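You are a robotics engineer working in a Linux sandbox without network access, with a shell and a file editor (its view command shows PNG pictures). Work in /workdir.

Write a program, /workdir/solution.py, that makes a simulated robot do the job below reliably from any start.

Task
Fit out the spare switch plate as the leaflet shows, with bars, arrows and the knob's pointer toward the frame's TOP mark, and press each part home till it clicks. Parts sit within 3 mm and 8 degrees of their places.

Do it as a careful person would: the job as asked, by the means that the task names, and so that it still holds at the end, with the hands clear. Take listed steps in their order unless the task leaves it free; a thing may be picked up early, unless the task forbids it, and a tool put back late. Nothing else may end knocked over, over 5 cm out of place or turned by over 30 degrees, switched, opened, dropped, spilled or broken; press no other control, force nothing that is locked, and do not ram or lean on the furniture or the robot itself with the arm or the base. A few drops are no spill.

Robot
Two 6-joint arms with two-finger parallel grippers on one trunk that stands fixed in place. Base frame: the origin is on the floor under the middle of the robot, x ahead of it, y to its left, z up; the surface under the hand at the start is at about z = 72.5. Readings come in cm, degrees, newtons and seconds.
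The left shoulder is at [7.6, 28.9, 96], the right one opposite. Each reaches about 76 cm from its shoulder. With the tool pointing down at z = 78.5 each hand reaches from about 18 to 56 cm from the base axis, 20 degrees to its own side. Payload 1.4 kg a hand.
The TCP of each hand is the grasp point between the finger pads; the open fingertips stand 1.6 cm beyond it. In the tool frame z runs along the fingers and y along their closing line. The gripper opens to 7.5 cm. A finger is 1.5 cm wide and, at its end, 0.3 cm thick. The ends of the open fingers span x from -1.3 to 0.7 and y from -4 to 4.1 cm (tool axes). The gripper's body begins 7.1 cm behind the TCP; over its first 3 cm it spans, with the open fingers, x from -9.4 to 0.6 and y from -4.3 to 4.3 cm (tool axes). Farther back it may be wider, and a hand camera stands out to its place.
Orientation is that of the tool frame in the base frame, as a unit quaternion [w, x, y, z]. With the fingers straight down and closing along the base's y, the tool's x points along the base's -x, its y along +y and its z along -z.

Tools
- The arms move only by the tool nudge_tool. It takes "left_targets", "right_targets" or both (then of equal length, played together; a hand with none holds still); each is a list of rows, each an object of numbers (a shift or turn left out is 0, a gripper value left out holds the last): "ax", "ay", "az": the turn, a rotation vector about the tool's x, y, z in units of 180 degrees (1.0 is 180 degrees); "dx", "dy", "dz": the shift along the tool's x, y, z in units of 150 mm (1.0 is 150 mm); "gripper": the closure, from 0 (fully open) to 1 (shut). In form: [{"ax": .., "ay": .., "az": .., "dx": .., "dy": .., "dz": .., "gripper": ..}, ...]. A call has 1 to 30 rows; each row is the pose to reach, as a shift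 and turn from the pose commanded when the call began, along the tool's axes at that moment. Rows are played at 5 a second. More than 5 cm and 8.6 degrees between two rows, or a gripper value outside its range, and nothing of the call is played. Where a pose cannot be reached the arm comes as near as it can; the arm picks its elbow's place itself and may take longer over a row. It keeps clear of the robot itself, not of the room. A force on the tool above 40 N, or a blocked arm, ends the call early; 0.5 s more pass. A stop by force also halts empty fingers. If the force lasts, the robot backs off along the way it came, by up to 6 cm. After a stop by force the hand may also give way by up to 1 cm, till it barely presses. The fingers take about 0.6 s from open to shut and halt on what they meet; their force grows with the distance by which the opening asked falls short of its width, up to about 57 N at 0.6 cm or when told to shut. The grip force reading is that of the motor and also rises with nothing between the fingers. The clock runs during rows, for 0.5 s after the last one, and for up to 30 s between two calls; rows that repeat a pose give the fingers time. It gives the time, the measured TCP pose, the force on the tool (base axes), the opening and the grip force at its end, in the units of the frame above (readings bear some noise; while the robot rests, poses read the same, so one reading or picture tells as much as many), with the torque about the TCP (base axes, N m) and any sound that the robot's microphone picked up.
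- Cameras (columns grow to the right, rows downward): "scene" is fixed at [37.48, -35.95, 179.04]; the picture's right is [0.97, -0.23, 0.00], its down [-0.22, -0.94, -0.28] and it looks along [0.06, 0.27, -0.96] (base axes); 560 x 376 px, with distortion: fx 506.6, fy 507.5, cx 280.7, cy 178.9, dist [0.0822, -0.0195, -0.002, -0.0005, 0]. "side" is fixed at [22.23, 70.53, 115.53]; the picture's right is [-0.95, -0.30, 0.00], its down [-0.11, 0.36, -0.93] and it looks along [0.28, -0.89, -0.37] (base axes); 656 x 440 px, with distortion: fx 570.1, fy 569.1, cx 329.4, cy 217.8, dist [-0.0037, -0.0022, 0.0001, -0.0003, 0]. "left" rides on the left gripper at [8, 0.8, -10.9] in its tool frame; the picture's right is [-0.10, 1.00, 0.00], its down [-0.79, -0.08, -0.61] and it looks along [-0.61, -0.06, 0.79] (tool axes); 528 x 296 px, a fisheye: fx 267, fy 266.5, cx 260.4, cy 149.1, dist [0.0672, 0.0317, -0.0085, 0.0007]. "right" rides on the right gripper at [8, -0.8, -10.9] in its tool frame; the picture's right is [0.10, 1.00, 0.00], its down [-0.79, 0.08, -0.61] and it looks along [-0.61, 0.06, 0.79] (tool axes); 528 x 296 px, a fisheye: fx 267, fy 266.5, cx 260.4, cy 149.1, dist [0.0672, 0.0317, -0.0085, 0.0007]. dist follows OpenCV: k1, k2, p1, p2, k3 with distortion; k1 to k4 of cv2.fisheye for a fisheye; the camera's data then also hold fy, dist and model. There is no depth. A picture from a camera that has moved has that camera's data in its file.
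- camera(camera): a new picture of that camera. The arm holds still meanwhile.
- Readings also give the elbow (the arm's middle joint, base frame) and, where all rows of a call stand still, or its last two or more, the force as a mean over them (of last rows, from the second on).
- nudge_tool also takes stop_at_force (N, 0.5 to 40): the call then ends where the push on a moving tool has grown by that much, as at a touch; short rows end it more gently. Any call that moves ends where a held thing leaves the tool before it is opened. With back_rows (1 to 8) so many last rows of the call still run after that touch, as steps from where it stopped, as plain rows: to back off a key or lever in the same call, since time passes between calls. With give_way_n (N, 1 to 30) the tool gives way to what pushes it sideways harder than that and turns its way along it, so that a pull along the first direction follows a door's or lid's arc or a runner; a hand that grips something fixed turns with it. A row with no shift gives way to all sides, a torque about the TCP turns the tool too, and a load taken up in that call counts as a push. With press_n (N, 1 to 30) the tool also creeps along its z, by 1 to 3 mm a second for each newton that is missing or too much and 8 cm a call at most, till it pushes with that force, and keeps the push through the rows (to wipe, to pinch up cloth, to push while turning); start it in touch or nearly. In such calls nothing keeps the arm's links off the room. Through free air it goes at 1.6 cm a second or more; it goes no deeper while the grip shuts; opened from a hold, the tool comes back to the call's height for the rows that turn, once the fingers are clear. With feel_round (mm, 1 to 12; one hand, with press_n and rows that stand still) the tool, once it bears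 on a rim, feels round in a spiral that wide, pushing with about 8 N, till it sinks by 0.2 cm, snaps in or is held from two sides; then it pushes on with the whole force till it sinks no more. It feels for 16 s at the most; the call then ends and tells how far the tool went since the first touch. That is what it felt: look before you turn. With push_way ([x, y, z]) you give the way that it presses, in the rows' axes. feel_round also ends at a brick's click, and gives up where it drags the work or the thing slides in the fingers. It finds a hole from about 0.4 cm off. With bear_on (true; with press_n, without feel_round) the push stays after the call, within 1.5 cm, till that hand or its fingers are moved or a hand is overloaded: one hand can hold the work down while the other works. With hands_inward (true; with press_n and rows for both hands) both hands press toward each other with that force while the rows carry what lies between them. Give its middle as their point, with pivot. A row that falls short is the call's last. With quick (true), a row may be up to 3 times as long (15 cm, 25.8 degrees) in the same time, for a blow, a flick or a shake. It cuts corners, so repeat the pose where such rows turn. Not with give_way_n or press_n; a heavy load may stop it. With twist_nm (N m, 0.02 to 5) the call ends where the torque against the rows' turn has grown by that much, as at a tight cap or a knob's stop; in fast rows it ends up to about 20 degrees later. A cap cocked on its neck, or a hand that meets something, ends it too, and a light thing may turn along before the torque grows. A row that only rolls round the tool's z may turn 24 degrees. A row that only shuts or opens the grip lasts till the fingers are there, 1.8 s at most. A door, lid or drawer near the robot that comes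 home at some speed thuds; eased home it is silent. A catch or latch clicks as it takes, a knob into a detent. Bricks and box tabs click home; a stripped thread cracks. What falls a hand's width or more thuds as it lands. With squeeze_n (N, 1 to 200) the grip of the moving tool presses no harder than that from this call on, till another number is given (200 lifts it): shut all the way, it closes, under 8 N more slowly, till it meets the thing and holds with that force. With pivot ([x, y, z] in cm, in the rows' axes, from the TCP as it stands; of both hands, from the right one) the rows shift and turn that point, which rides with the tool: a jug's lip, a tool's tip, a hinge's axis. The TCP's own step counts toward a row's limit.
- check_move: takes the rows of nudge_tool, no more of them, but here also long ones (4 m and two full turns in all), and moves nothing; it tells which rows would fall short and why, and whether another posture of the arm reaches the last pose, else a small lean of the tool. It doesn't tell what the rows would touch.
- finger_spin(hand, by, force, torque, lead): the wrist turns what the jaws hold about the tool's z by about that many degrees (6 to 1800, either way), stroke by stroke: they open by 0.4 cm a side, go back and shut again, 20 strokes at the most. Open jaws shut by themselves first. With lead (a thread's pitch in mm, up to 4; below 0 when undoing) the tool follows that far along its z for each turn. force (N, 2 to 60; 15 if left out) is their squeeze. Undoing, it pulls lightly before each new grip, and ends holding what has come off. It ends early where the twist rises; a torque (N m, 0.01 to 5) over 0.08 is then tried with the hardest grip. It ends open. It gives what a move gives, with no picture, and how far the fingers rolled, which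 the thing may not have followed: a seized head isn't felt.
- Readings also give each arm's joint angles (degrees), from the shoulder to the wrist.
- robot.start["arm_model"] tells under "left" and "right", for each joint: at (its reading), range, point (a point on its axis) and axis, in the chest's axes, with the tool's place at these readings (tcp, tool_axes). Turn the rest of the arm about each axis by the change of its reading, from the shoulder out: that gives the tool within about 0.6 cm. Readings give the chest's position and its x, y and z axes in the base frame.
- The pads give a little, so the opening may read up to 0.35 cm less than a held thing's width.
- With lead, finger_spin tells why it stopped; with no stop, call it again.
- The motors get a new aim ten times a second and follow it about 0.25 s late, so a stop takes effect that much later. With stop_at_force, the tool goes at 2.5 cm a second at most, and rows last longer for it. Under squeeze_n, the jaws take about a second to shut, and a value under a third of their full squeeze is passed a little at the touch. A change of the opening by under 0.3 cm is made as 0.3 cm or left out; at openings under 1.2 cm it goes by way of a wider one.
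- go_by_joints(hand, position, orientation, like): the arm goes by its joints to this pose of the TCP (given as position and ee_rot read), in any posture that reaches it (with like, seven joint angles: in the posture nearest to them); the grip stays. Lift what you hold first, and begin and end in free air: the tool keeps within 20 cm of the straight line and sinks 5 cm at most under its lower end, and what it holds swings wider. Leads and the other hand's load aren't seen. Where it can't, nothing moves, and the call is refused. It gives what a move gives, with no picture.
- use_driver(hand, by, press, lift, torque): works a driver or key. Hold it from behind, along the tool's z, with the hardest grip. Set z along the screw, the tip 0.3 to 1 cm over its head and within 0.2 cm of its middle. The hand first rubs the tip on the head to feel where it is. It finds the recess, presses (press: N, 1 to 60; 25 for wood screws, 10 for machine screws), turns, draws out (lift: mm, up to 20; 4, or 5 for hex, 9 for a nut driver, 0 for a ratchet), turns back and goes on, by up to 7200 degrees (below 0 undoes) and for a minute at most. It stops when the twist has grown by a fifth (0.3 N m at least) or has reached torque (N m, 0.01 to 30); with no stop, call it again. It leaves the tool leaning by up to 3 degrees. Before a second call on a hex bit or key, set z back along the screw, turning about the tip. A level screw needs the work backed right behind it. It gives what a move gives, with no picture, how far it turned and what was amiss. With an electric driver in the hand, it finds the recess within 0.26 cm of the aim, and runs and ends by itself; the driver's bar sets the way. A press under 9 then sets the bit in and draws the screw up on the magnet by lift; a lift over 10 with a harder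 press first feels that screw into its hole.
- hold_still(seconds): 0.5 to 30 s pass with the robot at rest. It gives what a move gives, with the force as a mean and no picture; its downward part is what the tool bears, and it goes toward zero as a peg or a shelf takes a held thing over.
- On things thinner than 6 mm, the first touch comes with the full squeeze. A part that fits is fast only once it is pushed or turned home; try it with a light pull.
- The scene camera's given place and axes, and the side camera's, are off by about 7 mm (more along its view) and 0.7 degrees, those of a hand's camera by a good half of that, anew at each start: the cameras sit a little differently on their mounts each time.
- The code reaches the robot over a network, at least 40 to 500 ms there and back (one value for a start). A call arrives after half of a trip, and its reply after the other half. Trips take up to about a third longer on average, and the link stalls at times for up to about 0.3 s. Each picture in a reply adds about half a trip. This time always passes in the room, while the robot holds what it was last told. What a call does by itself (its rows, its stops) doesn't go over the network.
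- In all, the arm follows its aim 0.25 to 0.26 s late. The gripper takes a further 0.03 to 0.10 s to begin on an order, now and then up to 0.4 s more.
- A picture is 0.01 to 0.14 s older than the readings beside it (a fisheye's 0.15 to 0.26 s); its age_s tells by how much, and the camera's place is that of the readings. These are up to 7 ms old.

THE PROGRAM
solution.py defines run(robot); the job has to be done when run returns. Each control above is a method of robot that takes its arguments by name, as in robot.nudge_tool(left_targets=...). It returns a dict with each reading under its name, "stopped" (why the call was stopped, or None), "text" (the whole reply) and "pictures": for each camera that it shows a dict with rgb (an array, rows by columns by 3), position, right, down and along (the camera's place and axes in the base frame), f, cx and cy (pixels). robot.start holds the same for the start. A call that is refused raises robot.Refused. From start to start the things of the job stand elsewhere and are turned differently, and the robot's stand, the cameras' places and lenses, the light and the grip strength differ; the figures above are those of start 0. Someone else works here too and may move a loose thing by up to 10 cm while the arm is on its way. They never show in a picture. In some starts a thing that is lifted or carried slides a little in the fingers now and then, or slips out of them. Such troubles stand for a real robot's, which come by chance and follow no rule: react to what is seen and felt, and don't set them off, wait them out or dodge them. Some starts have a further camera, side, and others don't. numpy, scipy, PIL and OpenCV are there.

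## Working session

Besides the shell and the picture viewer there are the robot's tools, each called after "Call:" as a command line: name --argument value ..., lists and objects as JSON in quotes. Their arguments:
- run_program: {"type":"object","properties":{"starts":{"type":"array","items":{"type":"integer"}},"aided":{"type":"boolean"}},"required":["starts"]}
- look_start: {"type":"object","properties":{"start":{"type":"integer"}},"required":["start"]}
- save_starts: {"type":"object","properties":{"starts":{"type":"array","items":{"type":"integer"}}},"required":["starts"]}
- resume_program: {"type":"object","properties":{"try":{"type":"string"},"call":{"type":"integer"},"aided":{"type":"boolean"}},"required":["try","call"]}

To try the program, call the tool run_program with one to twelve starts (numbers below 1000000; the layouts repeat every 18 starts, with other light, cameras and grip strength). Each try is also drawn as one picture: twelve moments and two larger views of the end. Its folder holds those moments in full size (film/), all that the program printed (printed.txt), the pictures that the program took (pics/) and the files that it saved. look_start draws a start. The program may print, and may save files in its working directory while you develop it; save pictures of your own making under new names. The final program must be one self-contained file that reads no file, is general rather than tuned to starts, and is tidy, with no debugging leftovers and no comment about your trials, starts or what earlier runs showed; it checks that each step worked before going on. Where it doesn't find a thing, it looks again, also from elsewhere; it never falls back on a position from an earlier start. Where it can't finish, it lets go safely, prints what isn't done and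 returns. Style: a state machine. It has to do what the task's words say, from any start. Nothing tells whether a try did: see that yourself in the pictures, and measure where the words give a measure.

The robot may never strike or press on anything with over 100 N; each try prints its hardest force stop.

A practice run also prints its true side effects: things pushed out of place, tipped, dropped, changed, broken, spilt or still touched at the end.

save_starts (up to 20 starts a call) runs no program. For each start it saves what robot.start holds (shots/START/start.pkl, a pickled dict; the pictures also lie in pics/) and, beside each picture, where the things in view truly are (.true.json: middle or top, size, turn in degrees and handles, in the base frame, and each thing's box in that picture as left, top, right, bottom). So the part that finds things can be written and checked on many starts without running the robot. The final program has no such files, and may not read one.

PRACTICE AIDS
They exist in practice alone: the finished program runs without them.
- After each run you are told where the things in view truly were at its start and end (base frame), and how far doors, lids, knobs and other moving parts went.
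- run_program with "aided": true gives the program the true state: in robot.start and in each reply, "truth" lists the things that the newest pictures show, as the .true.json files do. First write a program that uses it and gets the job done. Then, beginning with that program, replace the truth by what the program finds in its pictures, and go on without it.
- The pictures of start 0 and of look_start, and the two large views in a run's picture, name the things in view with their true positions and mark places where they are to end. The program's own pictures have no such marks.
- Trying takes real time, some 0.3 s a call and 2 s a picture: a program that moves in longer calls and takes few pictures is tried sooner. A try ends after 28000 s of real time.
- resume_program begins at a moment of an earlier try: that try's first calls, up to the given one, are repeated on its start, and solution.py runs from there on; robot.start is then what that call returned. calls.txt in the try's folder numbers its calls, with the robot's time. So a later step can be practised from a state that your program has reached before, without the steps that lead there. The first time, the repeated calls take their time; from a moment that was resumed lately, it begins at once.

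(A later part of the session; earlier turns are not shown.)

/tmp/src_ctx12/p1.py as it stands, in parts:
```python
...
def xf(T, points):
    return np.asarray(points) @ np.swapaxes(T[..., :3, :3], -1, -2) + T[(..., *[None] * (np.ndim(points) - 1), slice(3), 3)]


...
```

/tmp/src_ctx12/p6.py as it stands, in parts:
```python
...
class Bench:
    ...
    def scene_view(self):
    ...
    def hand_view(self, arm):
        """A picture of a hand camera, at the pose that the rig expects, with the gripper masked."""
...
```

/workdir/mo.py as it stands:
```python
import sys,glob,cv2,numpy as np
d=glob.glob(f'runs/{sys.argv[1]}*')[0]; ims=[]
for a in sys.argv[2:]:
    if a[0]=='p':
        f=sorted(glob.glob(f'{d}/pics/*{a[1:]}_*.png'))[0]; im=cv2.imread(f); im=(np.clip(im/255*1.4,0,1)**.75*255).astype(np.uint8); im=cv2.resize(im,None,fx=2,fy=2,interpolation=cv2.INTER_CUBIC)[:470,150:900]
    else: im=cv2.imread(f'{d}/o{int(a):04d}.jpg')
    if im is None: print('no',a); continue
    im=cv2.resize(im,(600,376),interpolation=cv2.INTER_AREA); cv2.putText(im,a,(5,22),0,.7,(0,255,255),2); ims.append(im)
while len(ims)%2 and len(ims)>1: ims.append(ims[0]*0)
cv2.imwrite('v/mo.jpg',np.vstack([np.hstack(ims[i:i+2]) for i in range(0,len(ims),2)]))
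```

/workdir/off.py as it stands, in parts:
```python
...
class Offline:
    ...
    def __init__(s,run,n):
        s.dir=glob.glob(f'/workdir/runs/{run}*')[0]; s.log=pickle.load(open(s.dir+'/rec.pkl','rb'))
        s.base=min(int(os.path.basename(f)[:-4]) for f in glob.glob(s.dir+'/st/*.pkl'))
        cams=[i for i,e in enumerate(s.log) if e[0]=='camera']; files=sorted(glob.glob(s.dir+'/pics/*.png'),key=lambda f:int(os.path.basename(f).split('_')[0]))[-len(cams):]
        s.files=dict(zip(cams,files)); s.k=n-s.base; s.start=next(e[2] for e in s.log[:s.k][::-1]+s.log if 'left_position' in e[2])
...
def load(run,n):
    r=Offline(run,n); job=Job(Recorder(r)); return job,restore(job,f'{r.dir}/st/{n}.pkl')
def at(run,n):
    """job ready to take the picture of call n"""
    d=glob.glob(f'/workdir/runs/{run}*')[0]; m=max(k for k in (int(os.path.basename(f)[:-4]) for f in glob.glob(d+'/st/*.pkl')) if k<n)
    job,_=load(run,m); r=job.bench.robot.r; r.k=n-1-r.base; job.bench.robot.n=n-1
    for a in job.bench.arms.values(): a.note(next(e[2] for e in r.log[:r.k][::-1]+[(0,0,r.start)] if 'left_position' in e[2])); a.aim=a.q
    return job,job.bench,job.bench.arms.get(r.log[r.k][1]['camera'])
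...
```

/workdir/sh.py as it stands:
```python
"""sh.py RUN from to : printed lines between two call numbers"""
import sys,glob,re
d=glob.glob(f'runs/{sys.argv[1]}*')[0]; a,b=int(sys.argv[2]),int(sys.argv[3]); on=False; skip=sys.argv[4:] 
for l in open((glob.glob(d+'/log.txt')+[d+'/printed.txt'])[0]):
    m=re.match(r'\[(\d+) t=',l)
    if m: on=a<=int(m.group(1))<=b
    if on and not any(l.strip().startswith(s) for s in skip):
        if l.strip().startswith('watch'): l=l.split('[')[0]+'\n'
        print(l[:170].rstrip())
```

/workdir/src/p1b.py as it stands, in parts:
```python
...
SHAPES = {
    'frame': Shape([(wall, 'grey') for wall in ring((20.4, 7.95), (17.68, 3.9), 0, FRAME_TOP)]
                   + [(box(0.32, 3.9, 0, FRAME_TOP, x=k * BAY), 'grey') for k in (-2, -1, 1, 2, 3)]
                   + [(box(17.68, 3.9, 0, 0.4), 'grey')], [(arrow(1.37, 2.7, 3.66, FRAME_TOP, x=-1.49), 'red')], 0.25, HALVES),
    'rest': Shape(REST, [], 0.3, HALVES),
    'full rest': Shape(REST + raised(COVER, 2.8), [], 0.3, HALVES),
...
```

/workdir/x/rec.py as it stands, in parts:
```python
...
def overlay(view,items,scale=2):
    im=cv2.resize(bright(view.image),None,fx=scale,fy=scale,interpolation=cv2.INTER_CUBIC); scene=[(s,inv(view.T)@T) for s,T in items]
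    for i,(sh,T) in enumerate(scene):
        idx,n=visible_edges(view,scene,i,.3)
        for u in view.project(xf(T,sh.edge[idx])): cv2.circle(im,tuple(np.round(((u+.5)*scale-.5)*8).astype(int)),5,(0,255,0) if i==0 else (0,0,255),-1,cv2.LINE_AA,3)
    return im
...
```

```bash
cd /workdir; python3 sh.py 041_start60 387 403 | cut -c1-170; python3 sh.py 041_start87 312 325 | cut -c1-170;  python3 sh.py 041_start110 195 226 | cut -c1-170; ls runs/041_start60/o039* runs/041_start60/o040* runs/041_start87/o031* runs/041_start87/o032* runs/041_start110/o020* runs/041_start110/o02[12]*
```

```text
[387 t=645 cpu=54] red switch insert
    bearing [0.97] 188
    watch True 0.93 76
    settle [ 0.08 -0.11  0.38]
    settle [-0.01 -0.   -0.03]
    bearing [0.88] 223
    watch True 0.95 76
    hover [-0.1   0.12  0.    0.58  0.45  0.13]
    on [ 0.32 -0.1   2.39 -4.13 -7.53 -0.23] [0.0, 0.3, 1.2]
    bearing [0.86] 254
    watch True 0.95 74
    seen [ 0.26  1.34  2.03  2.09 -2.22 -0.1 ] [0.4, 1.2, 3.3]
[402 t=671 cpu=55] red switch carry
    held [0.67, 0.61] [ 0.03  0.   -0.04  0.31 -0.3   0.07] 4.41
    held [0.89, 0.9] [ 0.13  0.11 -0.26  0.69  0.05  0.32] 4.41
[312 t=658 cpu=71] blue switch insert
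    bearing [0.96] 444
    watch True 0.89 74
    settle [-0.08 -0.09  0.19]
    bearing [0.96] 430
    watch True 0.88 74
    hover [-0.05  0.04 -0.18 -0.18  0.08 -0.03]
    on [ 0.16 -0.22  2.11 -4.34 -7.1  -0.29] [-0.4, -0.1, 1.8]
    bearing [0.93] 369
    watch True 0.89 73
    seen [ 0.28  1.12  1.95  1.54 -2.25 -0.36] [-0.5, -0.1, 2.1]
[323 t=681 cpu=72] blue switch carry
    held [0.76, 0.72] [ 0.17 -0.01 -0.31  0.31 -0.23  0.31] 4.39
    held [0.81, 0.84] [-0.02 -0.01  0.01 -0.34  1.22 -0.66] 4.39
[195 t=327 cpu=30] blue switch insert
    bearing [0.92] 418
    watch True 0.94 63
    settle [ 0.11 -0.07  0.22]
    bearing [0.85] 382
    watch True 0.89 62
    hover [ 0.23  0.1  -0.23  0.12 -0.32  0.1 ]
    on [ 0.01  0.1   2.95  3.98  6.53 -0.34] [1.9, 0.1, 2.6]
    bearing [0.89] 380
    watch True 0.86 58
    seen [ 0.56 -1.87  2.49 -3.32 -1.31 -1.32] [0.2, 0.3, 3.1]
[208 t=348 cpu=31] blue switch carry
    held [0.7, 0.73] [-0.04  0.02  0.22  0.13 -1.84 -0.32] 4.41
    held [0.76, 0.77] [-0.03  0.    0.09  0.35 -1.37  0.16] 4.41
[214 t=359 cpu=32] blue switch insert
    bearing [0.89] 397
    watch True 0.93 122
    settle [-0.02 -0.04 -0.03]
    bearing [0.92] 375
    watch True 0.93 122
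    hover [-0.19  0.   -0.01 -0.08  0.99  0.3 ]
    on [ 0.18 -0.1   2.57 -4.05 -7.04 -0.21] [0.1, -0.7, 1.5]
    bearing [0.89] 319
    watch True 0.83 116
    seen [-0.13  1.75  2.87  3.18 -2.42  1.05] [3.8, 1.3, 4.7]
[225 t=379 cpu=33] blue switch carry
    held [0.65, 0.66] [-0.    0.01  0.02  0.15 -0.43 -0.59] 4.41
    held [0.78, 0.75] [ 0.07 -0.02 -0.11  0.33 -0.58  0.63] 4.41
runs/041_start110/o0202.jpg
runs/041_start110/o0207.jpg
runs/041_start110/o0211.jpg
runs/041_start110/o0214.jpg
runs/041_start110/o0216.jpg
runs/041_start110/o0220.jpg
runs/041_start110/o0224.jpg
runs/041_start110/o0227.jpg
runs/041_start60/o0395.jpg
runs/041_start60/o0401.jpg
runs/041_start60/o0404.jpg
runs/041_start60/o0408.jpg
runs/041_start87/o0312.jpg
runs/041_start87/o0314.jpg
runs/041_start87/o0318.jpg
runs/041_start87/o0322.jpg
runs/041_start87/o0325.jpg
runs/041_start87/o0329.jpg
```

```bash
cd /workdir; python3 mo.py 041_start60 395 401 404 408; cp v/mo.jpg v/a.jpg; python3 mo.py 041_start110 202 207 220 224; cp v/mo.jpg v/b.jpg; python3 -c "
import cv2,numpy as np
cv2.imwrite('v/mo.jpg',np.vstack([cv2.imread('v/a.jpg')[:376],cv2.imread('v/b.jpg')]))"
```

```text
(no output)
```

View /workdir/v/mo.jpg

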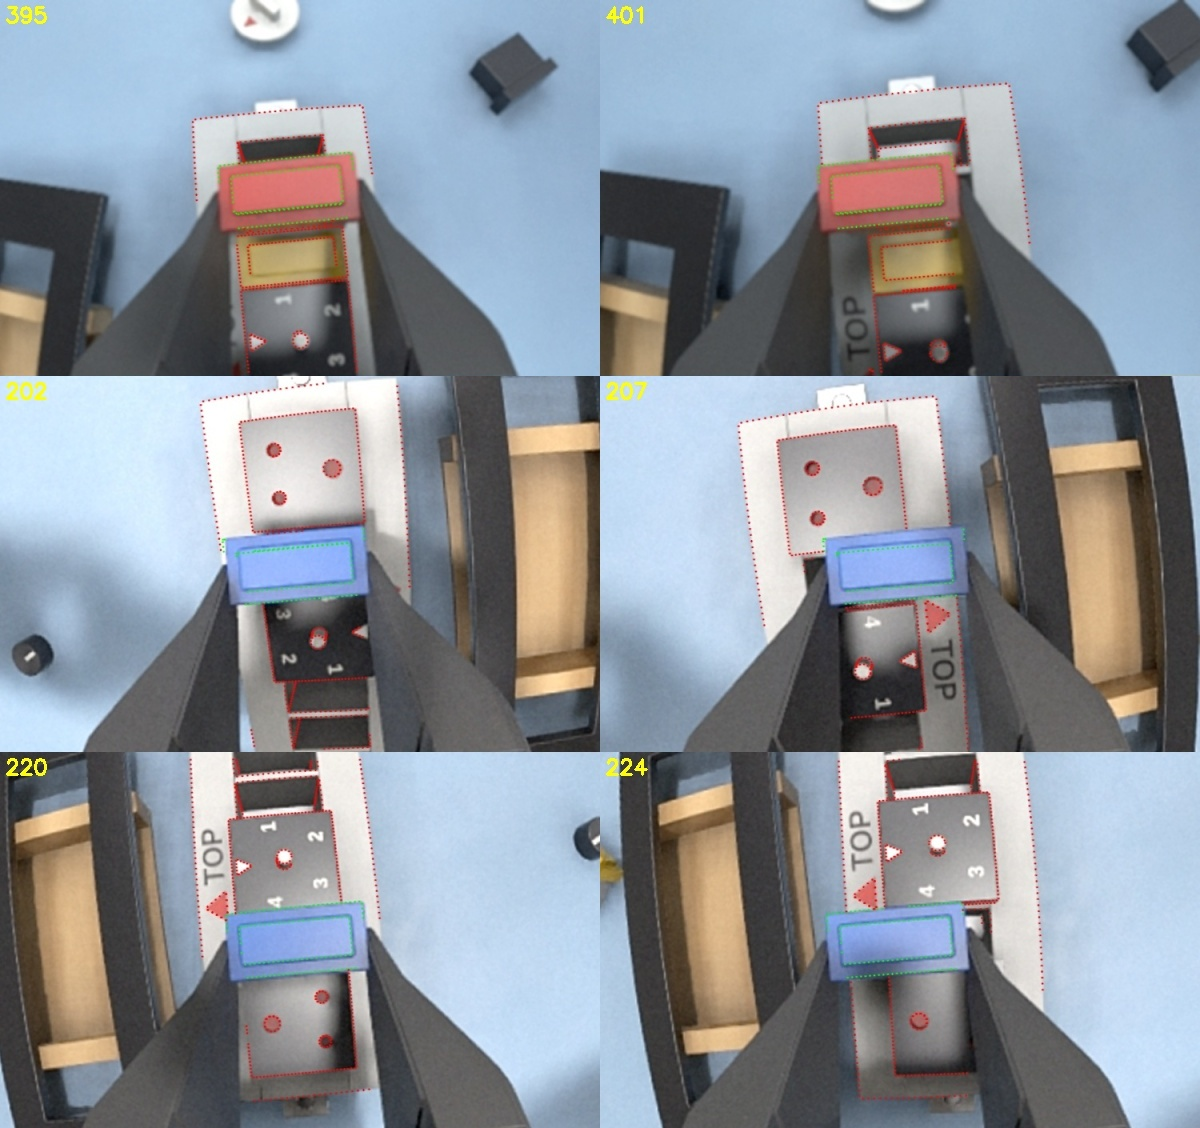

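```bash
cd /workdir; diff runs/038_start79/solution.py runs/041_start87/solution.py | cut -c1-200 | grep -v "^---" | head -220
```

```text
290c290
<     'cover': Fit(1.0, 1.05, 0.7, None, None, 0.6, 6.6, 20),
>     'cover': Fit(1.0, 1.6, 1.1, None, None, 0.6, 6.6, 20),
297,298c297,299
< # The cover's way in: x, y, z and its slants about y and x. They are overdone in the slide, where the soft wrist gives.
< COVER_WAY = [(0.35, 0.3, 2.6, 2, 10), (0.35, 0.3, 0.1, 2, 10), (-1.5, -2.0, 0.1, 4.2, 13), (-0.8, -1.3, -0.6, 1.5, 9)]
> # The cover's way in: x, y, z, its slants about y and x, and the force along x, y and z with which it is to bear there.
> COVER_WAY = [(0.7, 0.6, 2.6, 2, -10, 0, 0, 0), (0.7, 0.6, 1.0, 2, -10, 0, 0, -3), (-0.2, 0.5, 0.9, 2, -10, -4.5, 0, -1.5),
>              (-0.2, -0.1, 0.85, 1.5, -10, -4, -3, -2), (-0.2, -0.1, 0.7, 1, -9, -2, -2, -3)]
332c333
<     """A part's poses, from its seat's: above the rim, on it, slid along it, and in. It comes from one side along y.
>     """A part's poses, from its seat's: above the rim, on it, slid along it, and in; and the forces that it is to bear with besides.
334,335c335,336
<     A round fit has no corner to bear on, so the part goes in zigzags; they are wide because friction holds the soft arm back.
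<     The cover stays slanted, since a finger is in its window; it drops over the modules as it is let go.
>     It comes from one side along y. A round fit has no corner to bear on, so the part goes in zigzags; they are wide because
>     friction holds the soft arm back. The cover stays slanted, since a finger is in its window; it drops as it is let go.
337,338d337
<     if name == 'cover':
<         return np.array([shift(x, side * y, z) @ turn('y', a) @ turn('x', -side * b) for x, y, z, a, b in COVER_WAY])
340,344c339,340
<     along = np.sign(offsets) * (1, side)
<     slant, start = turn('y', -slants[0] * along[0]) @ turn('x', slants[1] * side), along * np.abs(offsets)
<     if offsets[0]:
<         slide, hold = (1.6, 0.7) if name in CAPS else (1.4, 0.3)
<         slides = [-slide * along]
>     if name == 'cover':
>         rows = COVER_WAY
346,348c342,351
<         slides, hold = [(1.6 * (-1) ** k, y) for k, y in enumerate(np.linspace(start[1], -start[1], 14))], 0
<     return np.array([shift(*start, rim + 1.6) @ slant, *[shift(*place, rim - 0.6) @ slant for place in [start, *slides]],
<                      shift(*-hold * along, low - 0.8)])
>         (x, y), way = offsets, np.sign(offsets[0])
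>         if not way:
>             slides, hold = [(1.6 * (-1) ** k, along, 0) for k, along in enumerate(np.linspace(y, -y, 14))], 0
>         else:
>             slides, hold = ([(-1.6 * way, -1.6, 0)], 0.7) if name in CAPS else ([(-1.4 * way, -1.4, -2.5)], 0.3)
>         slant = -slants[0] * way, slants[1]
>         rows = [(x, y, rim + 1.6, *slant, 0, 0, 0), *[(*place, rim - 0.6, *slant, 0, force, 0) for *place, force in [(x, y, 0), *slides]],
>                 (-hold * way, -hold, low - 0.8, 0, 0, 0, 0, 0)]
>     rows = np.multiply(rows, (1, side, 1, 1, side, 1, side, 1))
>     return pose(p=rows[:, :3]) @ turn('y', rows[:, 3]) @ turn('x', rows[:, 4]), rows[:, 5:]
1041c1044
<     def line(self, *poses, step=2.0, shake=0.0):
>     def line(self, *poses, step=2.0, shake=0.0, lag=3.0):
1044c1047,1051
<         self.play(np.vstack(legs + [legs[-1][-1] + shake * self.SHAKE] * bool(shake)))
>         self.play(np.vstack(legs + [legs[-1][-1] + shake * self.SHAKE] * bool(shake)), lag=lag)
> 
>     def overdone(self, T, point, force):
>         """The pose to aim at, for a tool that is held up at the pose T to bear with a force at a point of the room."""
>         return self.rig.tool(self.hand, pushing(self.hand, self.rig.joints(self.hand, T), xf(inv(T), point), force))
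1130a1138
> Drag = collections.namedtuple('Drag', 'hand tool way force')
1204c1212
<     MOVE, PLAY = 3.0, 1.3
>     MOVE, LAST_RESORT, PLAY = 3.0, 25.0, 1.3
1209c1217,1218
<         self.seat = seat_of(name, things)
>         self.raised = Relief([(SHAPES[other], shift(z=0.3) @ T) for other, T in things.items() if other != name])
>         self.bare, self.seat = Relief([]), seat_of(name, things)
1215,1216d1223
<         if name == 'cover' and 'rest' in things:
<             self.stops = np.concatenate([self.stops, things['rest'] @ shift(z=SUPPORTS['rest']) @ self.shape.twins])
1223a1231,1233
>         if name == 'cover' and 'rest' in things:
>             self.stops = np.concatenate([self.stops, things['rest'] @ shift(z=SUPPORTS['rest']) @ self.shape.twins])
>             self.to_go = np.r_[self.to_go, self.LAST_RESORT, self.LAST_RESORT]
1227a1238,1239
>         if len(places) * grips.widths.size > 50000:
>             return np.concatenate([self.efforts(half, grips, relief, play, margin, least) for half in np.array_split(places, 2)], 1)
1247c1259
<         entries = [self.seat @ shift(z=-1.5 if small else -1.0) @ way_in(self.name, side)[0] @ twins for side in SIDES]
>         entries = [self.seat @ shift(z=-1.5 if small else -1.0) @ way_in(self.name, side)[0][0] @ twins for side in SIDES]
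1251a1264,1265
>         if self.name == 'guard':
>             costs[:, SIDES.index(1)] += 3  # from the other side, its one thick pin dips in first
1269,1270c1283,1287
<     def hooks(self, hand, T):
<         """Poses of the shut fingers behind an edge or a step of the part, the directions in which they can draw it, and their costs."""
>     def hooks(self, hand, T, force):
>         """Poses of the shut fingers behind an edge or a step of the part, the directions in which they can draw it, and their costs.
> 
>         Fingers that bear down with some force hold even behind a low step; those that are only held at a height need a high one.
>         """
1280c1297
<         alone = Relief([(self.shape, T)])
>         alone, floor = Relief([(self.shape, T)]), tools[:, 2, 3] + TIP * tools[:, 2, 2] - TABLE
1282c1299
<         room = self.around.tool_gap(tools, 0, 0.3, 0.2) - 0.2
>         room = self.raised.tool_gap(tools, 0, 0.3, 0.3) - 0.2
1285,1286c1302,1304
<         costs += 1.5 / np.clip(depth, 0.1, 1) + np.maximum(12 - slack, 0) ** 2 / 30
<         good = (depth > 0.18) & (slack > 2)
>         costs += (1.5 if force else 4) / np.clip(depth, 0.1, 1.2) + np.maximum(12 - slack, 0) ** 2 / 30
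>         good = (slack > 2) & ((depth > 0.18) & (floor - room < 1.2) if force else (depth > 0.55) & (gaps[0] > room))
>         good[good] = self.keeps_off(tools[good], force)
1288a1307,1311
>     def keeps_off(self, tools, force):
>         """Whether the shut gripper keeps off the other things; if it bears down, also when it slips and comes down on the table."""
>         fall = np.minimum(self.bare.tool_gap(tools, 0, 0, 0), 1.8) - 0.01 if force else 0
>         return self.raised.tool_gap(tools, 0, 0.3, 0.3) > fall
> 
1290c1313
<         """The hand whose shut fingers can hook the part and draw it to a better place, their first pose, and the shift; or None."""
>         """The best Drag, by which shut fingers hook the part and draw it to a better place, or None."""
1299,1301c1322,1326
<         taking = np.minimum((taking + self.grips.costs + self.onward[:, None]).min((1, 3, 4)), 30).mean(0)
<         for hand, shoulder in SHOULDERS.items():
<             tools, ways, costs = self.hooks(hand, T)
>         inward = shifts[:, None] - np.arange(0, 15)[:, None] * X
>         penned = (self.around.gap(outline + inward[:, :, None], 0.4) < -0.1).any(1)
>         taking = np.minimum((taking + self.grips.costs + self.onward[:, None]).min((1, 3, 4)), 40 + 15 * penned).mean(0)
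>         for (hand, shoulder), force in itertools.product(SHOULDERS.items(), (3, 0)):
>             tools, ways, costs = self.hooks(hand, T, force)
1308,1310c1333,1335
<                 gaps = self.around.tool_gap(poses.reshape(-1, 4, 4), 0, 0.3, 0.2).reshape(poses.shape[:2])
<                 for j in tried[((gaps > 0.1) & clear_of_stand(poses) & (leeway(self.rig.joints(hand, poses)) > 2)).all(0)][:1]:
<                     best = costs[j, k], (hand, tools[j], shifts[k])
>                 safe = self.keeps_off(poses.reshape(-1, 4, 4), force).reshape(poses.shape[:2])
>                 for j in tried[(safe & clear_of_stand(poses) & (leeway(self.rig.joints(hand, poses)) > 2)).all(0)][:1]:
>                     best = costs[j, k], Drag(hand, tools[j], shifts[k], force)
1313,1314c1338,1339
<     def destination(self, hand, grip, width, may_seat):
<         """The poses that take the part in this grip into its seat; or else its one pose on the table; or none."""
>     def destination(self, hand, grip, width, bonus):
>         """The poses that take the part in this grip into its seat, which has a bonus; or else its one pose on the table; or none."""
1320c1345
<         if may_seat and seating.min() < setting.min(initial=np.inf) + 2:
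>         if seating.min() - bonus < setting.min(initial=np.inf):
1322c1347
<             return self.seat @ way_in(self.name, SIDES[side]) @ self.shape.twins[twin]
>             return self.seat @ way_in(self.name, SIDES[side])[0] @ self.shape.twins[twin]
1418,1421c1443,1446
<     def fingertips(self, name, along):
<         """The arm, the tool's pose and its point of touch that are best for pressing a part into its seat, so far along its x."""
<         fit, seat = FITS[name], seat_of(name, self.things)
<         yaw, pitch = np.array([(yaw, pitch) for yaw in range(0, 360, 10) if min(yaw % 180, -yaw % 180) <= fit.skew
>     def fingertips(self, name, point, opening, skew):
>         """The arm, the tool's pose and its point of touch that are best for pressing at a point of a part's seat."""
>         seat = seat_of(name, self.things)
>         yaw, pitch = np.array([(yaw, pitch) for yaw in range(0, 360, 10) if min(yaw % 180, -yaw % 180) <= skew
1424c1449
<         tools = seat @ shift(along, 0, fit.face) @ turn('z', yaw) @ turn('y', -pitch) @ DOWN @ pose(p=-touches)
>         tools = seat @ shift(*point) @ turn('z', yaw) @ turn('y', -pitch) @ DOWN @ pose(p=-touches)
1426c1451
<         gaps, options = relief.tool_gap(shift(z=0.5) @ tools, fit.opening, 0.4), []
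>         gaps, options = relief.tool_gap(shift(z=0.5) @ tools, opening, 0.4), []
1679c1704,1705
<         self.way = self.plan.destination(arm.hand, inv(T), width, may_seat)
>         bonus = 2 + 3 * max(self.counts['set_down'] - 2, 0) if may_seat else -np.inf
>         self.way = self.plan.destination(arm.hand, inv(T), width, bonus)
1805c1831
<         hand, tool, way = drag
>         hand, tool, way, force = drag
1807c1833
<         LOG.append(('drag', hand, self.rig.joints(hand, tool), way))
>         LOG.append(('drag', hand, self.rig.joints(hand, tool), way, force))
1814c1840
<             aims = [pushing(hand, q, TIP * UP, -3 * UP) for q in postures]
>             aims = [pushing(hand, q, TIP * UP, -force * UP) for q in postures]
1835a1862
>         self.shunned += [(self.arm.hand, tool)] * (not self.lies_on_table())
1856c1883,1886
<         arm.line(self.way[1] @ inv(bench.held.T), step=0.35)
>         seat = seat_of(self.name, self.things)
>         forces = way_in(self.name, np.sign((inv(seat) @ self.way[0])[1, 3]))[1] @ seat[:3, :3].T
>         tools = [arm.overdone(T @ inv(bench.held.T), T[:3, 3], force) for T, force in zip(self.way[1:], forces[1:])]
>         arm.line(tools[0], step=0.35)
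1858c1888
<         arm.line(*self.way[2:] @ inv(bench.held.T), step=0.35 if len(self.way) < 5 else 0.7)
>         arm.line(*tools[1:], step=0.35 if len(tools) < 5 else 0.7, lag=4.0)
1860c1890
<         if z < FITS[self.name].caught and np.hypot(x, y) < 0.7:
>         if z < FITS[self.name].caught and np.hypot(x, y) < (1.6 if self.name == 'cover' else 0.7):
1873c1903,1904
<         arm, tool, touch = bench.fingertips(name, (6, 0, -6)[self.counts['presses'] % 3] * (name == 'cover'))
>         along = (6, 0, -6)[self.counts['presses'] % 3] * (name == 'cover')
>         arm, tool, touch = bench.fingertips(name, (along, 0, fit.face), fit.opening, fit.skew)
1884a1916,1934
>     def nudge(self):
>         """Pushes a cover that lies on the modules from its lower side, till it bears on them and drops."""
>         bench, seat = self.bench, seat_of('cover', self.things)
>         lie = inv(seat) @ self.things['cover']
>         lean = lie[:2, 3] + (7.5, 2.5) * lie[:2, 2]
>         axis = np.abs(lean).argmax()
>         outward = np.sign(lean[axis]) * np.eye(3)[axis]
>         edge, gap = outward * SHAPES['cover'].high - 0.8 * UP, 2.0 + abs(lie[axis, 3])
>         arm, tool, _ = bench.fingertips('cover', edge + gap * outward, 0, 90)
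>         self.arm, self.counts['presses'], inward = arm, 0, -seat[:3, :3] @ outward
>         LOG.append(('nudge', arm.hand, lean, outward, self.rig.joints(arm.hand, tool)))
>         bench.travel(arm, self.rig.joints(arm.hand, shift(z=4.0) @ tool), 0)
>         arm.settle(tool, 0.5)
>         arm.line(arm.overdone(pose(p=(gap - 0.5) * inward) @ tool, xf(seat, edge), 3 * inward), step=0.35, lag=4.0)
>         LOG.append(('nudged', (inv(seat) @ arm.tool - inv(seat) @ tool)[:3, 3], gap, arm.reply[arm.hand + '_contact_force']))
>         arm.line(tool, shift(z=4.0) @ tool, step=1.0)
>         self.things['cover'] = pose(p=abs(lie[axis, 3]) * inward) @ self.things['cover']
>         return self.check
> 
1897a1948,1949
>         off, presses = off_seat(name, self.things, self.things[name]), self.counts['presses']
>         slidable = name == 'cover' and np.hypot(*off[:2]) < 2.5 and self.counts['nudge'] < 6 * self.counts['insert']
1899,1902c1951,1953
<             return self.grasp
<         clicked, presses = any(arm.clicks for arm in bench.arms.values()), self.counts['presses']
<         height = off_seat(name, self.things, self.things[name])[2]
<         if height < 0.25 + 0.05 * presses * clicked and (clicked or presses > 5):
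>             return self.nudge if slidable else self.grasp
>         clicked = any(arm.clicks for arm in bench.arms.values())
>         if off[2] < 0.25 + 0.05 * presses * clicked and (clicked or presses > 5):
1907,1908c1958,1959
<         perched = height > 0.3 and not clicked and presses > 0
<         return self.grasp if perched and presses % 3 == 0 else self.press
>         perched = off[2] > 0.3 and not clicked and presses > 0
>         return self.nudge if perched and slidable else self.grasp if perched and presses % 3 == 0 else self.press
2018c2069
< AB=dict(calibrate='CAL',choose='',survey='sv',sweep='SWEEP',look='lk',grasp='gr',fetch='FETCH',carry='ca',set_down='sd',gauge='ga',insert='in',press='pr',check='ck',recover='RECOVER',finish='FIN')
> AB=dict(calibrate='CAL',choose='',survey='sv',sweep='SWEEP',look='lk',grasp='gr',fetch='FETCH',nudge='NUDGE',carry='ca',set_down='sd',gauge='ga',insert='in',press='pr',check='ck',recover='RECOVER',f
```

```bash
cd /workdir; python3 sh.py 041_start58 546 800 | grep -v "settle" | cut -c1-200 | head -70; python3 mo.py 041_start58 p$(python3 - <<'E'
E
) 2>/dev/null; ls runs/041_start58/pics | tail -90 | tr '\n' ' '
```

```text
[546 t=902 cpu=80] cover choose
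[546 t=902 cpu=80] blue rocker survey
    recheck blue rocker:0.47/0.27 board:0.64/0.01 knob:0.69/0.02 yellow rocker:0.81/0.01
[548 t=905 cpu=80] blue rocker look
    observe blue rocker [('blue rocker', 0.19, 0.31), ('blue rocker', 0.16, 0.33)]
[552 t=916 cpu=81] blue rocker survey
    recheck board:0.66/0.01 board:0.67/0.01 knob:0.69/0.01 knob:0.75/0.03
    blue rocker 0.5446469652855365
[557 t=923 cpu=82] blue rocker look
    observe blue rocker [('blue rocker', 0.02, 0.21), ('blue rocker', 0.09, 0.4)]
[560 t=930 cpu=83] blue rocker survey
    recheck knob:0.64/0.02 board:0.65/0.01 board:0.66/0.0 board:0.66/0.01
[569 t=945 cpu=86] blue rocker sweep
blue rocker: it is not to be found
[626 t=1025 cpu=89] blue rocker recover
[626 t=1025 cpu=89] blue rocker survey
    recheck board:0.66/0.01 knob:0.67/0.02 board:0.68/0.0 knob:0.74/0.03
    blue rocker 0.5430552345403212
[631 t=1030 cpu=90] blue rocker look
    observe blue rocker [('blue rocker', 0.01, 0.28), ('blue rocker', 0.16, 0.41)]
[634 t=1037 cpu=91] blue rocker survey
    recheck knob:0.62/0.01 board:0.65/0.01 board:0.65/0.01 board:0.67/0.01
[643 t=1052 cpu=93] blue rocker sweep
blue rocker: it is not to be found
[701 t=1133 cpu=96] blue rocker recover
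[701 t=1133 cpu=96] blue rocker survey
    recheck knob:0.63/0.02 board:0.64/0.01 board:0.67/0.01 knob:0.69/0.03
    blue rocker 0.5442390047451665
[706 t=1138 cpu=98] blue rocker look
    observe blue rocker [('blue rocker', 0.03, 0.17), ('blue rocker', 0.38, 0.5)]
    around [('rest', 0.32, 111), ('frame', 0.0, 0), ('socket', 0.94, 36), ('cover', 0.74, 87)]
    camera [ 0.02 -0.01  0.06  0.03  0.14  0.08]
[710 t=1147 cpu=99] blue rocker grasp
    pick left 2.1 [  0.54  67.71  57.46  57.   -54.51  94.04] [-0.    0.05  0.35] [-0.    0.61 -0.79]
    observe blue rocker [('blue rocker', 0.17, 0.25)]
[715 t=1159 cpu=99] blue rocker survey
    recheck board:0.66/0.01 knob:0.66/0.02 board:0.66/0.01 board:0.66/0.01
[724 t=1173 cpu=102] blue rocker sweep
blue rocker: it is not to be found
[781 t=1254 cpu=105] blue rocker recover
[781 t=1254 cpu=105] blue rocker survey
    recheck board:0.65/0.0 knob:0.65/0.01 board:0.68/0.01 knob:0.75/0.02
    blue rocker 0.5615018742614879
[786 t=1259 cpu=106] blue rocker look
    observe blue rocker [('blue rocker', 0.01, 0.19), ('blue rocker', 0.1, 0.32)]
[789 t=1266 cpu=107] blue rocker survey
    recheck board:0.64/0.01 board:0.65/0.01 knob:0.65/0.02 knob:0.71/0.02
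    blue rocker 0.529795092125163
[794 t=1274 cpu=108] blue rocker look
    ODD 795 {'right hand out of reach, approached as far as the arm can': "row 13 (row 13: the arm would meet the robot's body; short by 0.6 cm and 2.0 degrees)"}
    observe blue rocker [('blue rocker', 0.41, 0.64), ('blue rocker', 0.19, 0.53)]
    around []
    camera [ 0.02  0.07 -0.01  0.3  -0.06 -0.12]
[798 t=1280 cpu=109] blue rocker grasp
[798 t=1280 cpu=109] blue rocker fetch
blue rocker: no hand can reach it
[798 t=1280 cpu=155] blue rocker recover
[798 t=1280 cpu=155] blue rocker survey
STOPPED
708_right.json 708_right.png 711_right.json 711_right.png 714_right.json 714_right.png 717_right.json 717_right.png 720_right.json 720_right.png 725_left.json 725_left.png 728_left.json 728_left.png 732_left.json 732_left.png 735_left.json 735_left.png 738_left.json 738_left.png 742_left.json 742_left.png 746_left.json 746_left.png 749_left.json 749_left.png 752_left.json 752_left.png 754_scene.json 754_scene.png 757_scene.json 757_scene.png 761_left.json 761_left.png 766_left.json 766_left.png 768_scene.json 768_scene.png 771_scene.json 771_scene.png 775_scene.json 775_scene.png 778_right.json 778_right.png 781_right.json 781_right.png 784_right.json 784_right.png 787_right.json 787_right.png 790_right.json 790_right.png 793_right.json 793_right.png 796_right.json 796_right.png 799_right.json 799_right.png 802_right.json 802_right.png 807_left.json 807_left.png 810_left.json 810_left.png 813_left.json 813_left.png 816_left.json 816_left.png 820_left.json 820_left.png 823_left.json 823_left.png 827_left.json 827_left.png 830_left.json 830_left.png 833_left.json 833_left.png 835_scene.json 835_scene.png 838_scene.json 838_scene.png 841_left.json 841_left.png 843_scene.json 843_scene.png 846_scene.json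 846_scene.png 850_right.json 850_right.png 
```

```bash
cd /workdir; cat src/p4.py
```

```text
# ---------------------------------------------------------------- finding things in a picture

WORK_AREA = (17.0, 79.0, -58.0, 54.0)
ON_TABLE = sigmas(0.6, 0.6, 0.003, 0.02, 0.02, 8)
SUPPORTS = {'frame': FRAME_TOP, 'rest': 2.8, 'board': 1.68}
GROUNDS = [list(MATERIALS).index(material) for material in ('table', 'mat', 'wood')]
RANDOM = np.random.default_rng(0)
Find = collections.namedtuple('Find', 'merit body camera')


def score(view, shape, poses, odds):
    """Sum of the odds over the pixels that the shape covers, for each of many poses."""
    C = (inv(view.T) @ poses).astype(np.float32)
    X = xf(C, shape.spots.astype(np.float32))
    facing = np.maximum(inv(C)[:, :3, 3] @ shape.spot_normals.T - (shape.spots * shape.spot_normals).sum(1), 0)
    u, v = np.moveaxis(np.clip(view.project(X) + 0.5, 0, view.size - 1).astype(int), -1, 0)
    return (odds[shape.spot_materials, v, u] * facing * np.einsum('knc,knc->kn', X, X) ** -1.5).sum(1)


def jog(poses, pivot, information, size, count):
    """So many copies of the poses, each moved by a random twist about a pivot."""
    twists = RANDOM.normal(size=(count, 6)) @ np.linalg.cholesky(np.linalg.inv(information)).T
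    return pivot @ twist(size * twists) @ inv(pivot) @ poses[np.arange(count) % len(poses)]


def climb(rate, poses, pivot, information, kept=6):
    """The best rated of the poses, bettered by ever smaller random twists."""
    for size in (1, 0.7, 0.5, 0.3, 0.2, 0):
        rates = np.concatenate([rate(part) for part in np.array_split(poses, len(poses) // 500 + 1)])
        best = poses[np.argsort(-rates)[:kept]]
        poses = np.concatenate([best, jog(best, pivot, information, size, 30 * kept)])
    return best[0]


def seek(view, bodies, others, pivot, information):
    """The motion, among those that the information leaves likely, after which the bodies' edges best meet the picture's."""
    scene, still = [(body.shape, inv(view.T) @ body.T) for body in bodies + others], np.eye(4)[None]
    edges = [visible_edges(view, scene, i, 1.0) for i in range(len(bodies))]
    points = np.vstack([xf(body.T, body.shape.edge[index]) for body, (index, _) in zip(bodies, edges)])
    if len(points) < 10:
        return still[0]
    some, normals = slice(None, None, len(points) // 200 + 1), np.vstack([normals for _, normals in edges])
    points, facing = points[some], (np.arctan2(*normals[some].T[::-1]) * 8 / np.pi).round().astype(int) % 8

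    def rate(motions):
        u, v = np.moveaxis(np.clip(view.project(xf(inv(view.T) @ motions, points)) + 0.5, 0, view.size - 1).astype(int), -1, 0)
        return view.ridges[facing, v, u].mean(1)

    return climb(rate, np.concatenate([still, jog(still, pivot, information, 1.3, 4000)]), pivot, 16 * information, 24)


def judge(view, bodies, body):
    """How well the picture's colours bear a body out, and how well its marks stand out; both up to 1."""
    shape, scene = body.shape, [(b.shape, inv(view.T) @ b.T) for b in bodies]
    corners = view.pixels(xf(body.T, shape.edge))
    step = max(1, int(np.sqrt(np.ptp(corners, axis=0).prod()) / 60))
    low, high = np.clip([corners.min(0) - 4 * step, corners.max(0) + 5 * step], 0, view.size).astype(int)
    if (high - low).min() < 4:
        return -1.0, 0.0
    v, u = np.mgrid[low[1]:high[1]:step, low[0]:high[0]:step]
    _, owner, solid, material, _ = first_hits(scene, view.rays(np.c_[u.ravel(), v.ravel()]))
    owner, solid, material = [hit.reshape(u.shape) for hit in (owner, solid, material)]
    shown, odds, tones = view.hidden[v, u] == 0, view.odds[:, v, u], view.tones[v, u]
    own = shown & (owner == bodies.index(body))
    if own.sum() < 20:
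        return -1.0, 0.0

    def around(mask, width):
        return (cv2.dilate(mask.astype(np.uint8), np.ones((2 * width + 1,) * 2, np.uint8)) > 0) & ~mask

    plain, halo = own & (solid < shape.plain), shown & (owner < 0) & around(own, 3) & ~around(own, 1)
    areas = [(m, plain & (material == m)) for m in np.unique(material[plain])]
    cores = [odds[m][area & ~around(~area, 1)] for m, area in areas]
    agreement = sum(core.sum() / (len(core) + 1) ** 0.5 for core in cores) / (1 + sum(len(core) ** 0.5 for core in cores))
    spill = sum(np.maximum(odds[m][halo & around(area, 3)], 0).sum() for m, area in areas) / (halo.sum() + 10)
    contrasts = []
    for k in range(shape.plain, len(shape.solids)):
        mark = own & (solid == k)
        host = plain & around(mark, 3)
        if mark.any() and host.any():
            contrast = (tones[mark].mean(0) - np.median(tones[host], axis=0)) @ MARK_TONES[shape.solids[k][1]]
            contrasts.append(np.clip(contrast, -0.5, 1) * mark.sum() / (mark.sum() + 1))
    return agreement - spill, np.mean(contrasts) if contrasts else 0.5


MARK_TONES = {'hole': (-0.5, -1.5, -1.5), 'grey': (0.6, 0.6, 0.6), 'white': (0.5, 0.5, 0.5),
              'red': (2, -2, 0), 'yellow': (1, 1, -2), 'blue': (-2, 0, 2)}


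def merit(view, bodies, body):
    """One figure for a fitted body: about 1 for the right thing in the right pose."""
    agreement, marks = judge(view, bodies, body)
    return 0.4 * agreement + 0.6 * body.match ** 2 + 0.2 * marks - 0.1


def blobs(view, odds, name, area, count):
    """Places on the table where the thing's telling material gathers."""
    shape = SHAPES[name]
    solid = shape.solids[1 if name.endswith(('switch', 'rocker', 'socket', 'regulator')) else 0]
    size = 0.3 * np.sqrt(np.ptp(solid[0], axis=0)[:2].prod()) if shape.radius < 5 else 2.5
    grid = np.moveaxis(np.mgrid[area[0] - 3:area[1] + 3:0.25, area[2] - 3:area[3] + 3:0.25], 0, -1)
    height = np.full(grid.shape[:2] + (1,), TABLE + min(shape.high[2], 2.5))
    pixels = view.pixels(np.concatenate([grid, height], -1)).astype(np.float32)
    flat, bare = [cv2.remap(np.maximum(odds[materials].max(0), 0), pixels, None, cv2.INTER_LINEAR)
                  for materials in ([list(MATERIALS).index(solid[1])], GROUNDS)]
    blob = cv2.GaussianBlur(flat, (0, 0), 4 * size) - 0.9 * cv2.GaussianBlur(flat, (0, 0), 9 * size)
    blob *= np.minimum(1, 0.05 + 4 * cv2.GaussianBlur(bare, (0, 0), 4 * size + 5))
    peak = (blob == cv2.dilate(blob, np.ones((9, 9)))) & (blob > 0.02)
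    peak[:12], peak[-12:], peak[:, :12], peak[:, -12:] = False, False, False, False
    return grid[peak][np.argsort(-blob[peak])[:count]]


def ground(points, things):
    """Height of what a thing lies on at each of these points."""
    z = np.full(len(points), TABLE)
    for name, height in SUPPORTS.items():
        if name in things:
            local = xf(inv(things[name]), np.c_[points[:, :2], z])
            z[(np.abs(local[:, :2]) < SHAPES[name].high[:2]).all(1)] = TABLE + height
    return z


def at_rest(shape, T, things):
    """The pose into which a shape falls when it is let go."""
    rests = (shape.rests[:, None] @ shape.twins).reshape(-1, 4, 4)
    rest = rests[np.argmax(rests[:, 2, :3] @ T[2, :3])]
    centre = xf(T, shape.centre)
    T = about(centre, align(T[:3, :3] @ rest[2, :3], UP)) @ T
    return shift(z=ground(centre[None], things)[0] - shape.bottom(T)) @ T


def backdrop(view, things, name):
    """The other things as bodies, and the colour odds without what these account for."""
    others = [Body(SHAPES[other], T, measured=False) for other, T in things.items() if other != name]
    odds = view.odds.copy()
    for other in others:
        covered = view.outline(other.shape, other.T, 1) > 0
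        for m in set(other.shape.materials) - set(GROUNDS):
            odds[m][covered] = np.minimum(odds[m][covered], 0)
    return others, odds


def best_turn(view, body, others, trust=0.2):
    """Fits a body, and tries the turns that leave its outline alike, trusting the given one. Gives the best Find."""
    expected, slack = view.T, None if view.prior is None or body.held else view.prior / 4
    fit(view, others + [body], slack, (4, 2.5, 1.5))
    if len(body.shape.turns) > len(body.shape.twins):
        turned = [body.moved(body.T, angle) for angle in body.shape.turns]
        body = max(turned, key=lambda option: sum(judge(view, others + [option], option)) + trust * (option is turned[0]))
        guess, view.T = view.T, expected
        fit(view, others + [body], slack, (2, 1.5), guess)
    find, view.T = Find(merit(view, others + [body], body), body, view.T), expected
    return find


def best_fit(view, body, others, odds, information):
    """The best Find of a body from where it is expected, and from where its edges and its colours lead."""
    tinted = climb(lambda poses: score(view, body.shape, poses, odds), jog(body.T[None], body.pivot, information, 1.5, 1000),
                   body.pivot, 4 * information)
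    guesses = body.T, seek(view, [body], others, body.pivot, information) @ body.T, tinted
    return max((best_turn(view, body.moved(T), others) for T in guesses), key=lambda find: find.merit)


def identify(view, name, place, things, others, odds, any_side):
    """The Find of a thing, if it were what lies at this place."""
    shape, found = SHAPES[name], []
    step = 0.7 if shape.radius < 5 else 1.5
    points = place + step * np.array([p for p in itertools.product(range(-2, 3), repeat=2) if np.hypot(*p) < 2.3])
    points = np.c_[points, ground(points, things)]
    for k, rest in enumerate(shape.rests if any_side and shape.radius < 5 else shape.rests[:1]):
        poses = pose(p=points)[:, None] @ turn('z', np.arange(0, 360, 20 if shape.radius < 5 else 8)) @ rest
        T = climb(lambda options: score(view, shape, options, odds), poses.reshape(-1, 4, 4), shift(*place, TABLE),
                  sigmas(step / 2, step / 2, 1e-4, 1e-3, 1e-3, 30 / shape.radius))
        for angle in (0, np.pi)[:1 + (abs(rest[2, 2]) < 0.5)]:
            find = best_turn(view, Body(shape, about(xf(T, shape.centre), rot(angle * UP)) @ T, ON_TABLE), others, 0)
            aloft = shape.bottom(find.body.T) > TABLE + 3
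            found.append(find._replace(merit=find.merit - 0.03 * (k > 0) - 0.08 * aloft))
    return max(found, key=lambda find: find.merit)


def locate(view, things, area=WORK_AREA, any_side=False, refuted=()):
    """Searches a picture for the things that are not known yet, the large ones first. Finds at refuted places count for less."""
    for group in SEARCH_ORDER:
        wanted = [name for name in group if name.replace('full ', '') not in things]
        if not wanted:
            continue
        others, odds = backdrop(view, things, None)
        places, options = [], {}
        for name in wanted:
            for place in blobs(view, odds, name, area, len(wanted) + 2):
                near = [k for k, other in enumerate(places) if np.linalg.norm(other - place) < 2.2] + [len(places)]
                places.append(place)
                options.setdefault((name, near[0]), identify(view, name, place, things, others, odds, any_side))
        gains = np.zeros((len(wanted), len(places)))
        for (name, k), find in options.items():
            doubts = sum(np.linalg.norm((xf(find.body.T, find.body.shape.centre) - place)[:2]) < 4 for place in refuted)
            gains[wanted.index(name), k] = max(find.merit - 0.12 * doubts - FOUND, 0)
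        for i, k in zip(*linear_sum_assignment(-gains)):
            if gains[i, k] > 0:
                things[wanted[i].replace('full ', '')] = options[wanted[i], k].body.T
                LOG.append((wanted[i], gains[i, k] + FOUND))
                if wanted[i] == 'full rest':
                    things['cover'] = things['rest'] @ shift(z=SUPPORTS['rest'])


SEARCH_ORDER = [('full rest',), ('frame',), ('rest',), ('cover',), ('full board',), ('board',), ('guard',),
                ('blue switch', 'blue rocker'), ('yellow switch', 'yellow rocker'), ('red switch', 'red rocker'),
                ('socket', 'regulator', 'blank', 'knob')]
THINGS = ['frame', 'rest', 'board', *LEAFLET]
FOUND, STILL_THERE, OUTLINED = 0.5, 0.33, 0.45
LOG = []
```

```bash
cd /workdir; cat > t46.py <<'E'
exec(open('off.py').read())
# t46.py RUN n... : overlay of all known things at the picture of call n
run=sys.argv[1]; ims=[]
for n in map(int,sys.argv[2:]):
    d=glob.glob(f'/workdir/runs/{run}*')[0]; log=pickle.load(open(d+'/rec.pkl','rb'))
    while log[n-1][0]!='camera': n+=1
    job,b,arm=at(run,n); view=b.hand_view(arm) if arm else b.scene_view()
    items=[(SHAPES[k],T) for k,T in sorted(b.things.items(),key=lambda e:e[0]!=job.name)]
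    print(n,job.name,arm and (arm.hand,arm.q),view.T[:3,3],{k:(xf(T,SHAPES[k].centre),np.degrees(np.arctan2(T[1,0],T[0,0])).round()) for k,T in b.things.items() if k in(job.name,'board')})
    im=overlay(view,items); im=cv2.resize(im,(800,448),interpolation=cv2.INTER_AREA) if arm else im[100:548,200:1000]; cv2.putText(im,str(n),(5,22),0,.7,(0,255,255),2); ims.append(im)
if len(ims)%2 and len(ims)>1: ims.append(ims[0]*0)
cv2.imwrite('/workdir/v/mo.jpg',np.vstack([np.hstack(ims[i:i+2]) for i in range(0,len(ims),2)]))
E
python3 t46.py 041_start58 547 549 558 795
```

```text
548 blue rocker None [ 28.24 -40.72 174.47] {'board': (array([ 68.02, -31.93,  73.55]), np.float64(83.0)), 'blue rocker': (array([ 16.2 , -21.55,  72.88]), np.float64(0.0))}
552 blue rocker ('right', array([ 25.74,  47.68, 107.16,  71.82,   4.84,  58.27])) [ 22.99 -10.45  90.62] {'board': (array([ 68.02, -31.93,  73.55]), np.float64(83.0)), 'blue rocker': (array([ 16.2 , -21.55,  72.88]), np.float64(0.0))}
560 blue rocker ('left', array([-10.78,  38.93,  93.27,  25.69,  -8.72,  15.3 ])) [41.34 26.28 87.28] {'board': (array([ 68.02, -31.93,  73.55]), np.float64(83.0)), 'blue rocker': (array([55.29, 17.33, 72.88]), np.float64(156.0))}
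798 blue rocker ('right', array([ 26.63,  21.17, 123.79,  62.17,   5.88,   5.05])) [ 17.27 -23.14  98.35] {'board': (array([ 68.02, -31.93,  73.55]), np.float64(83.0)), 'blue rocker': (array([ 16.2 , -21.56,  72.88]), np.float64(-0.0))}
```

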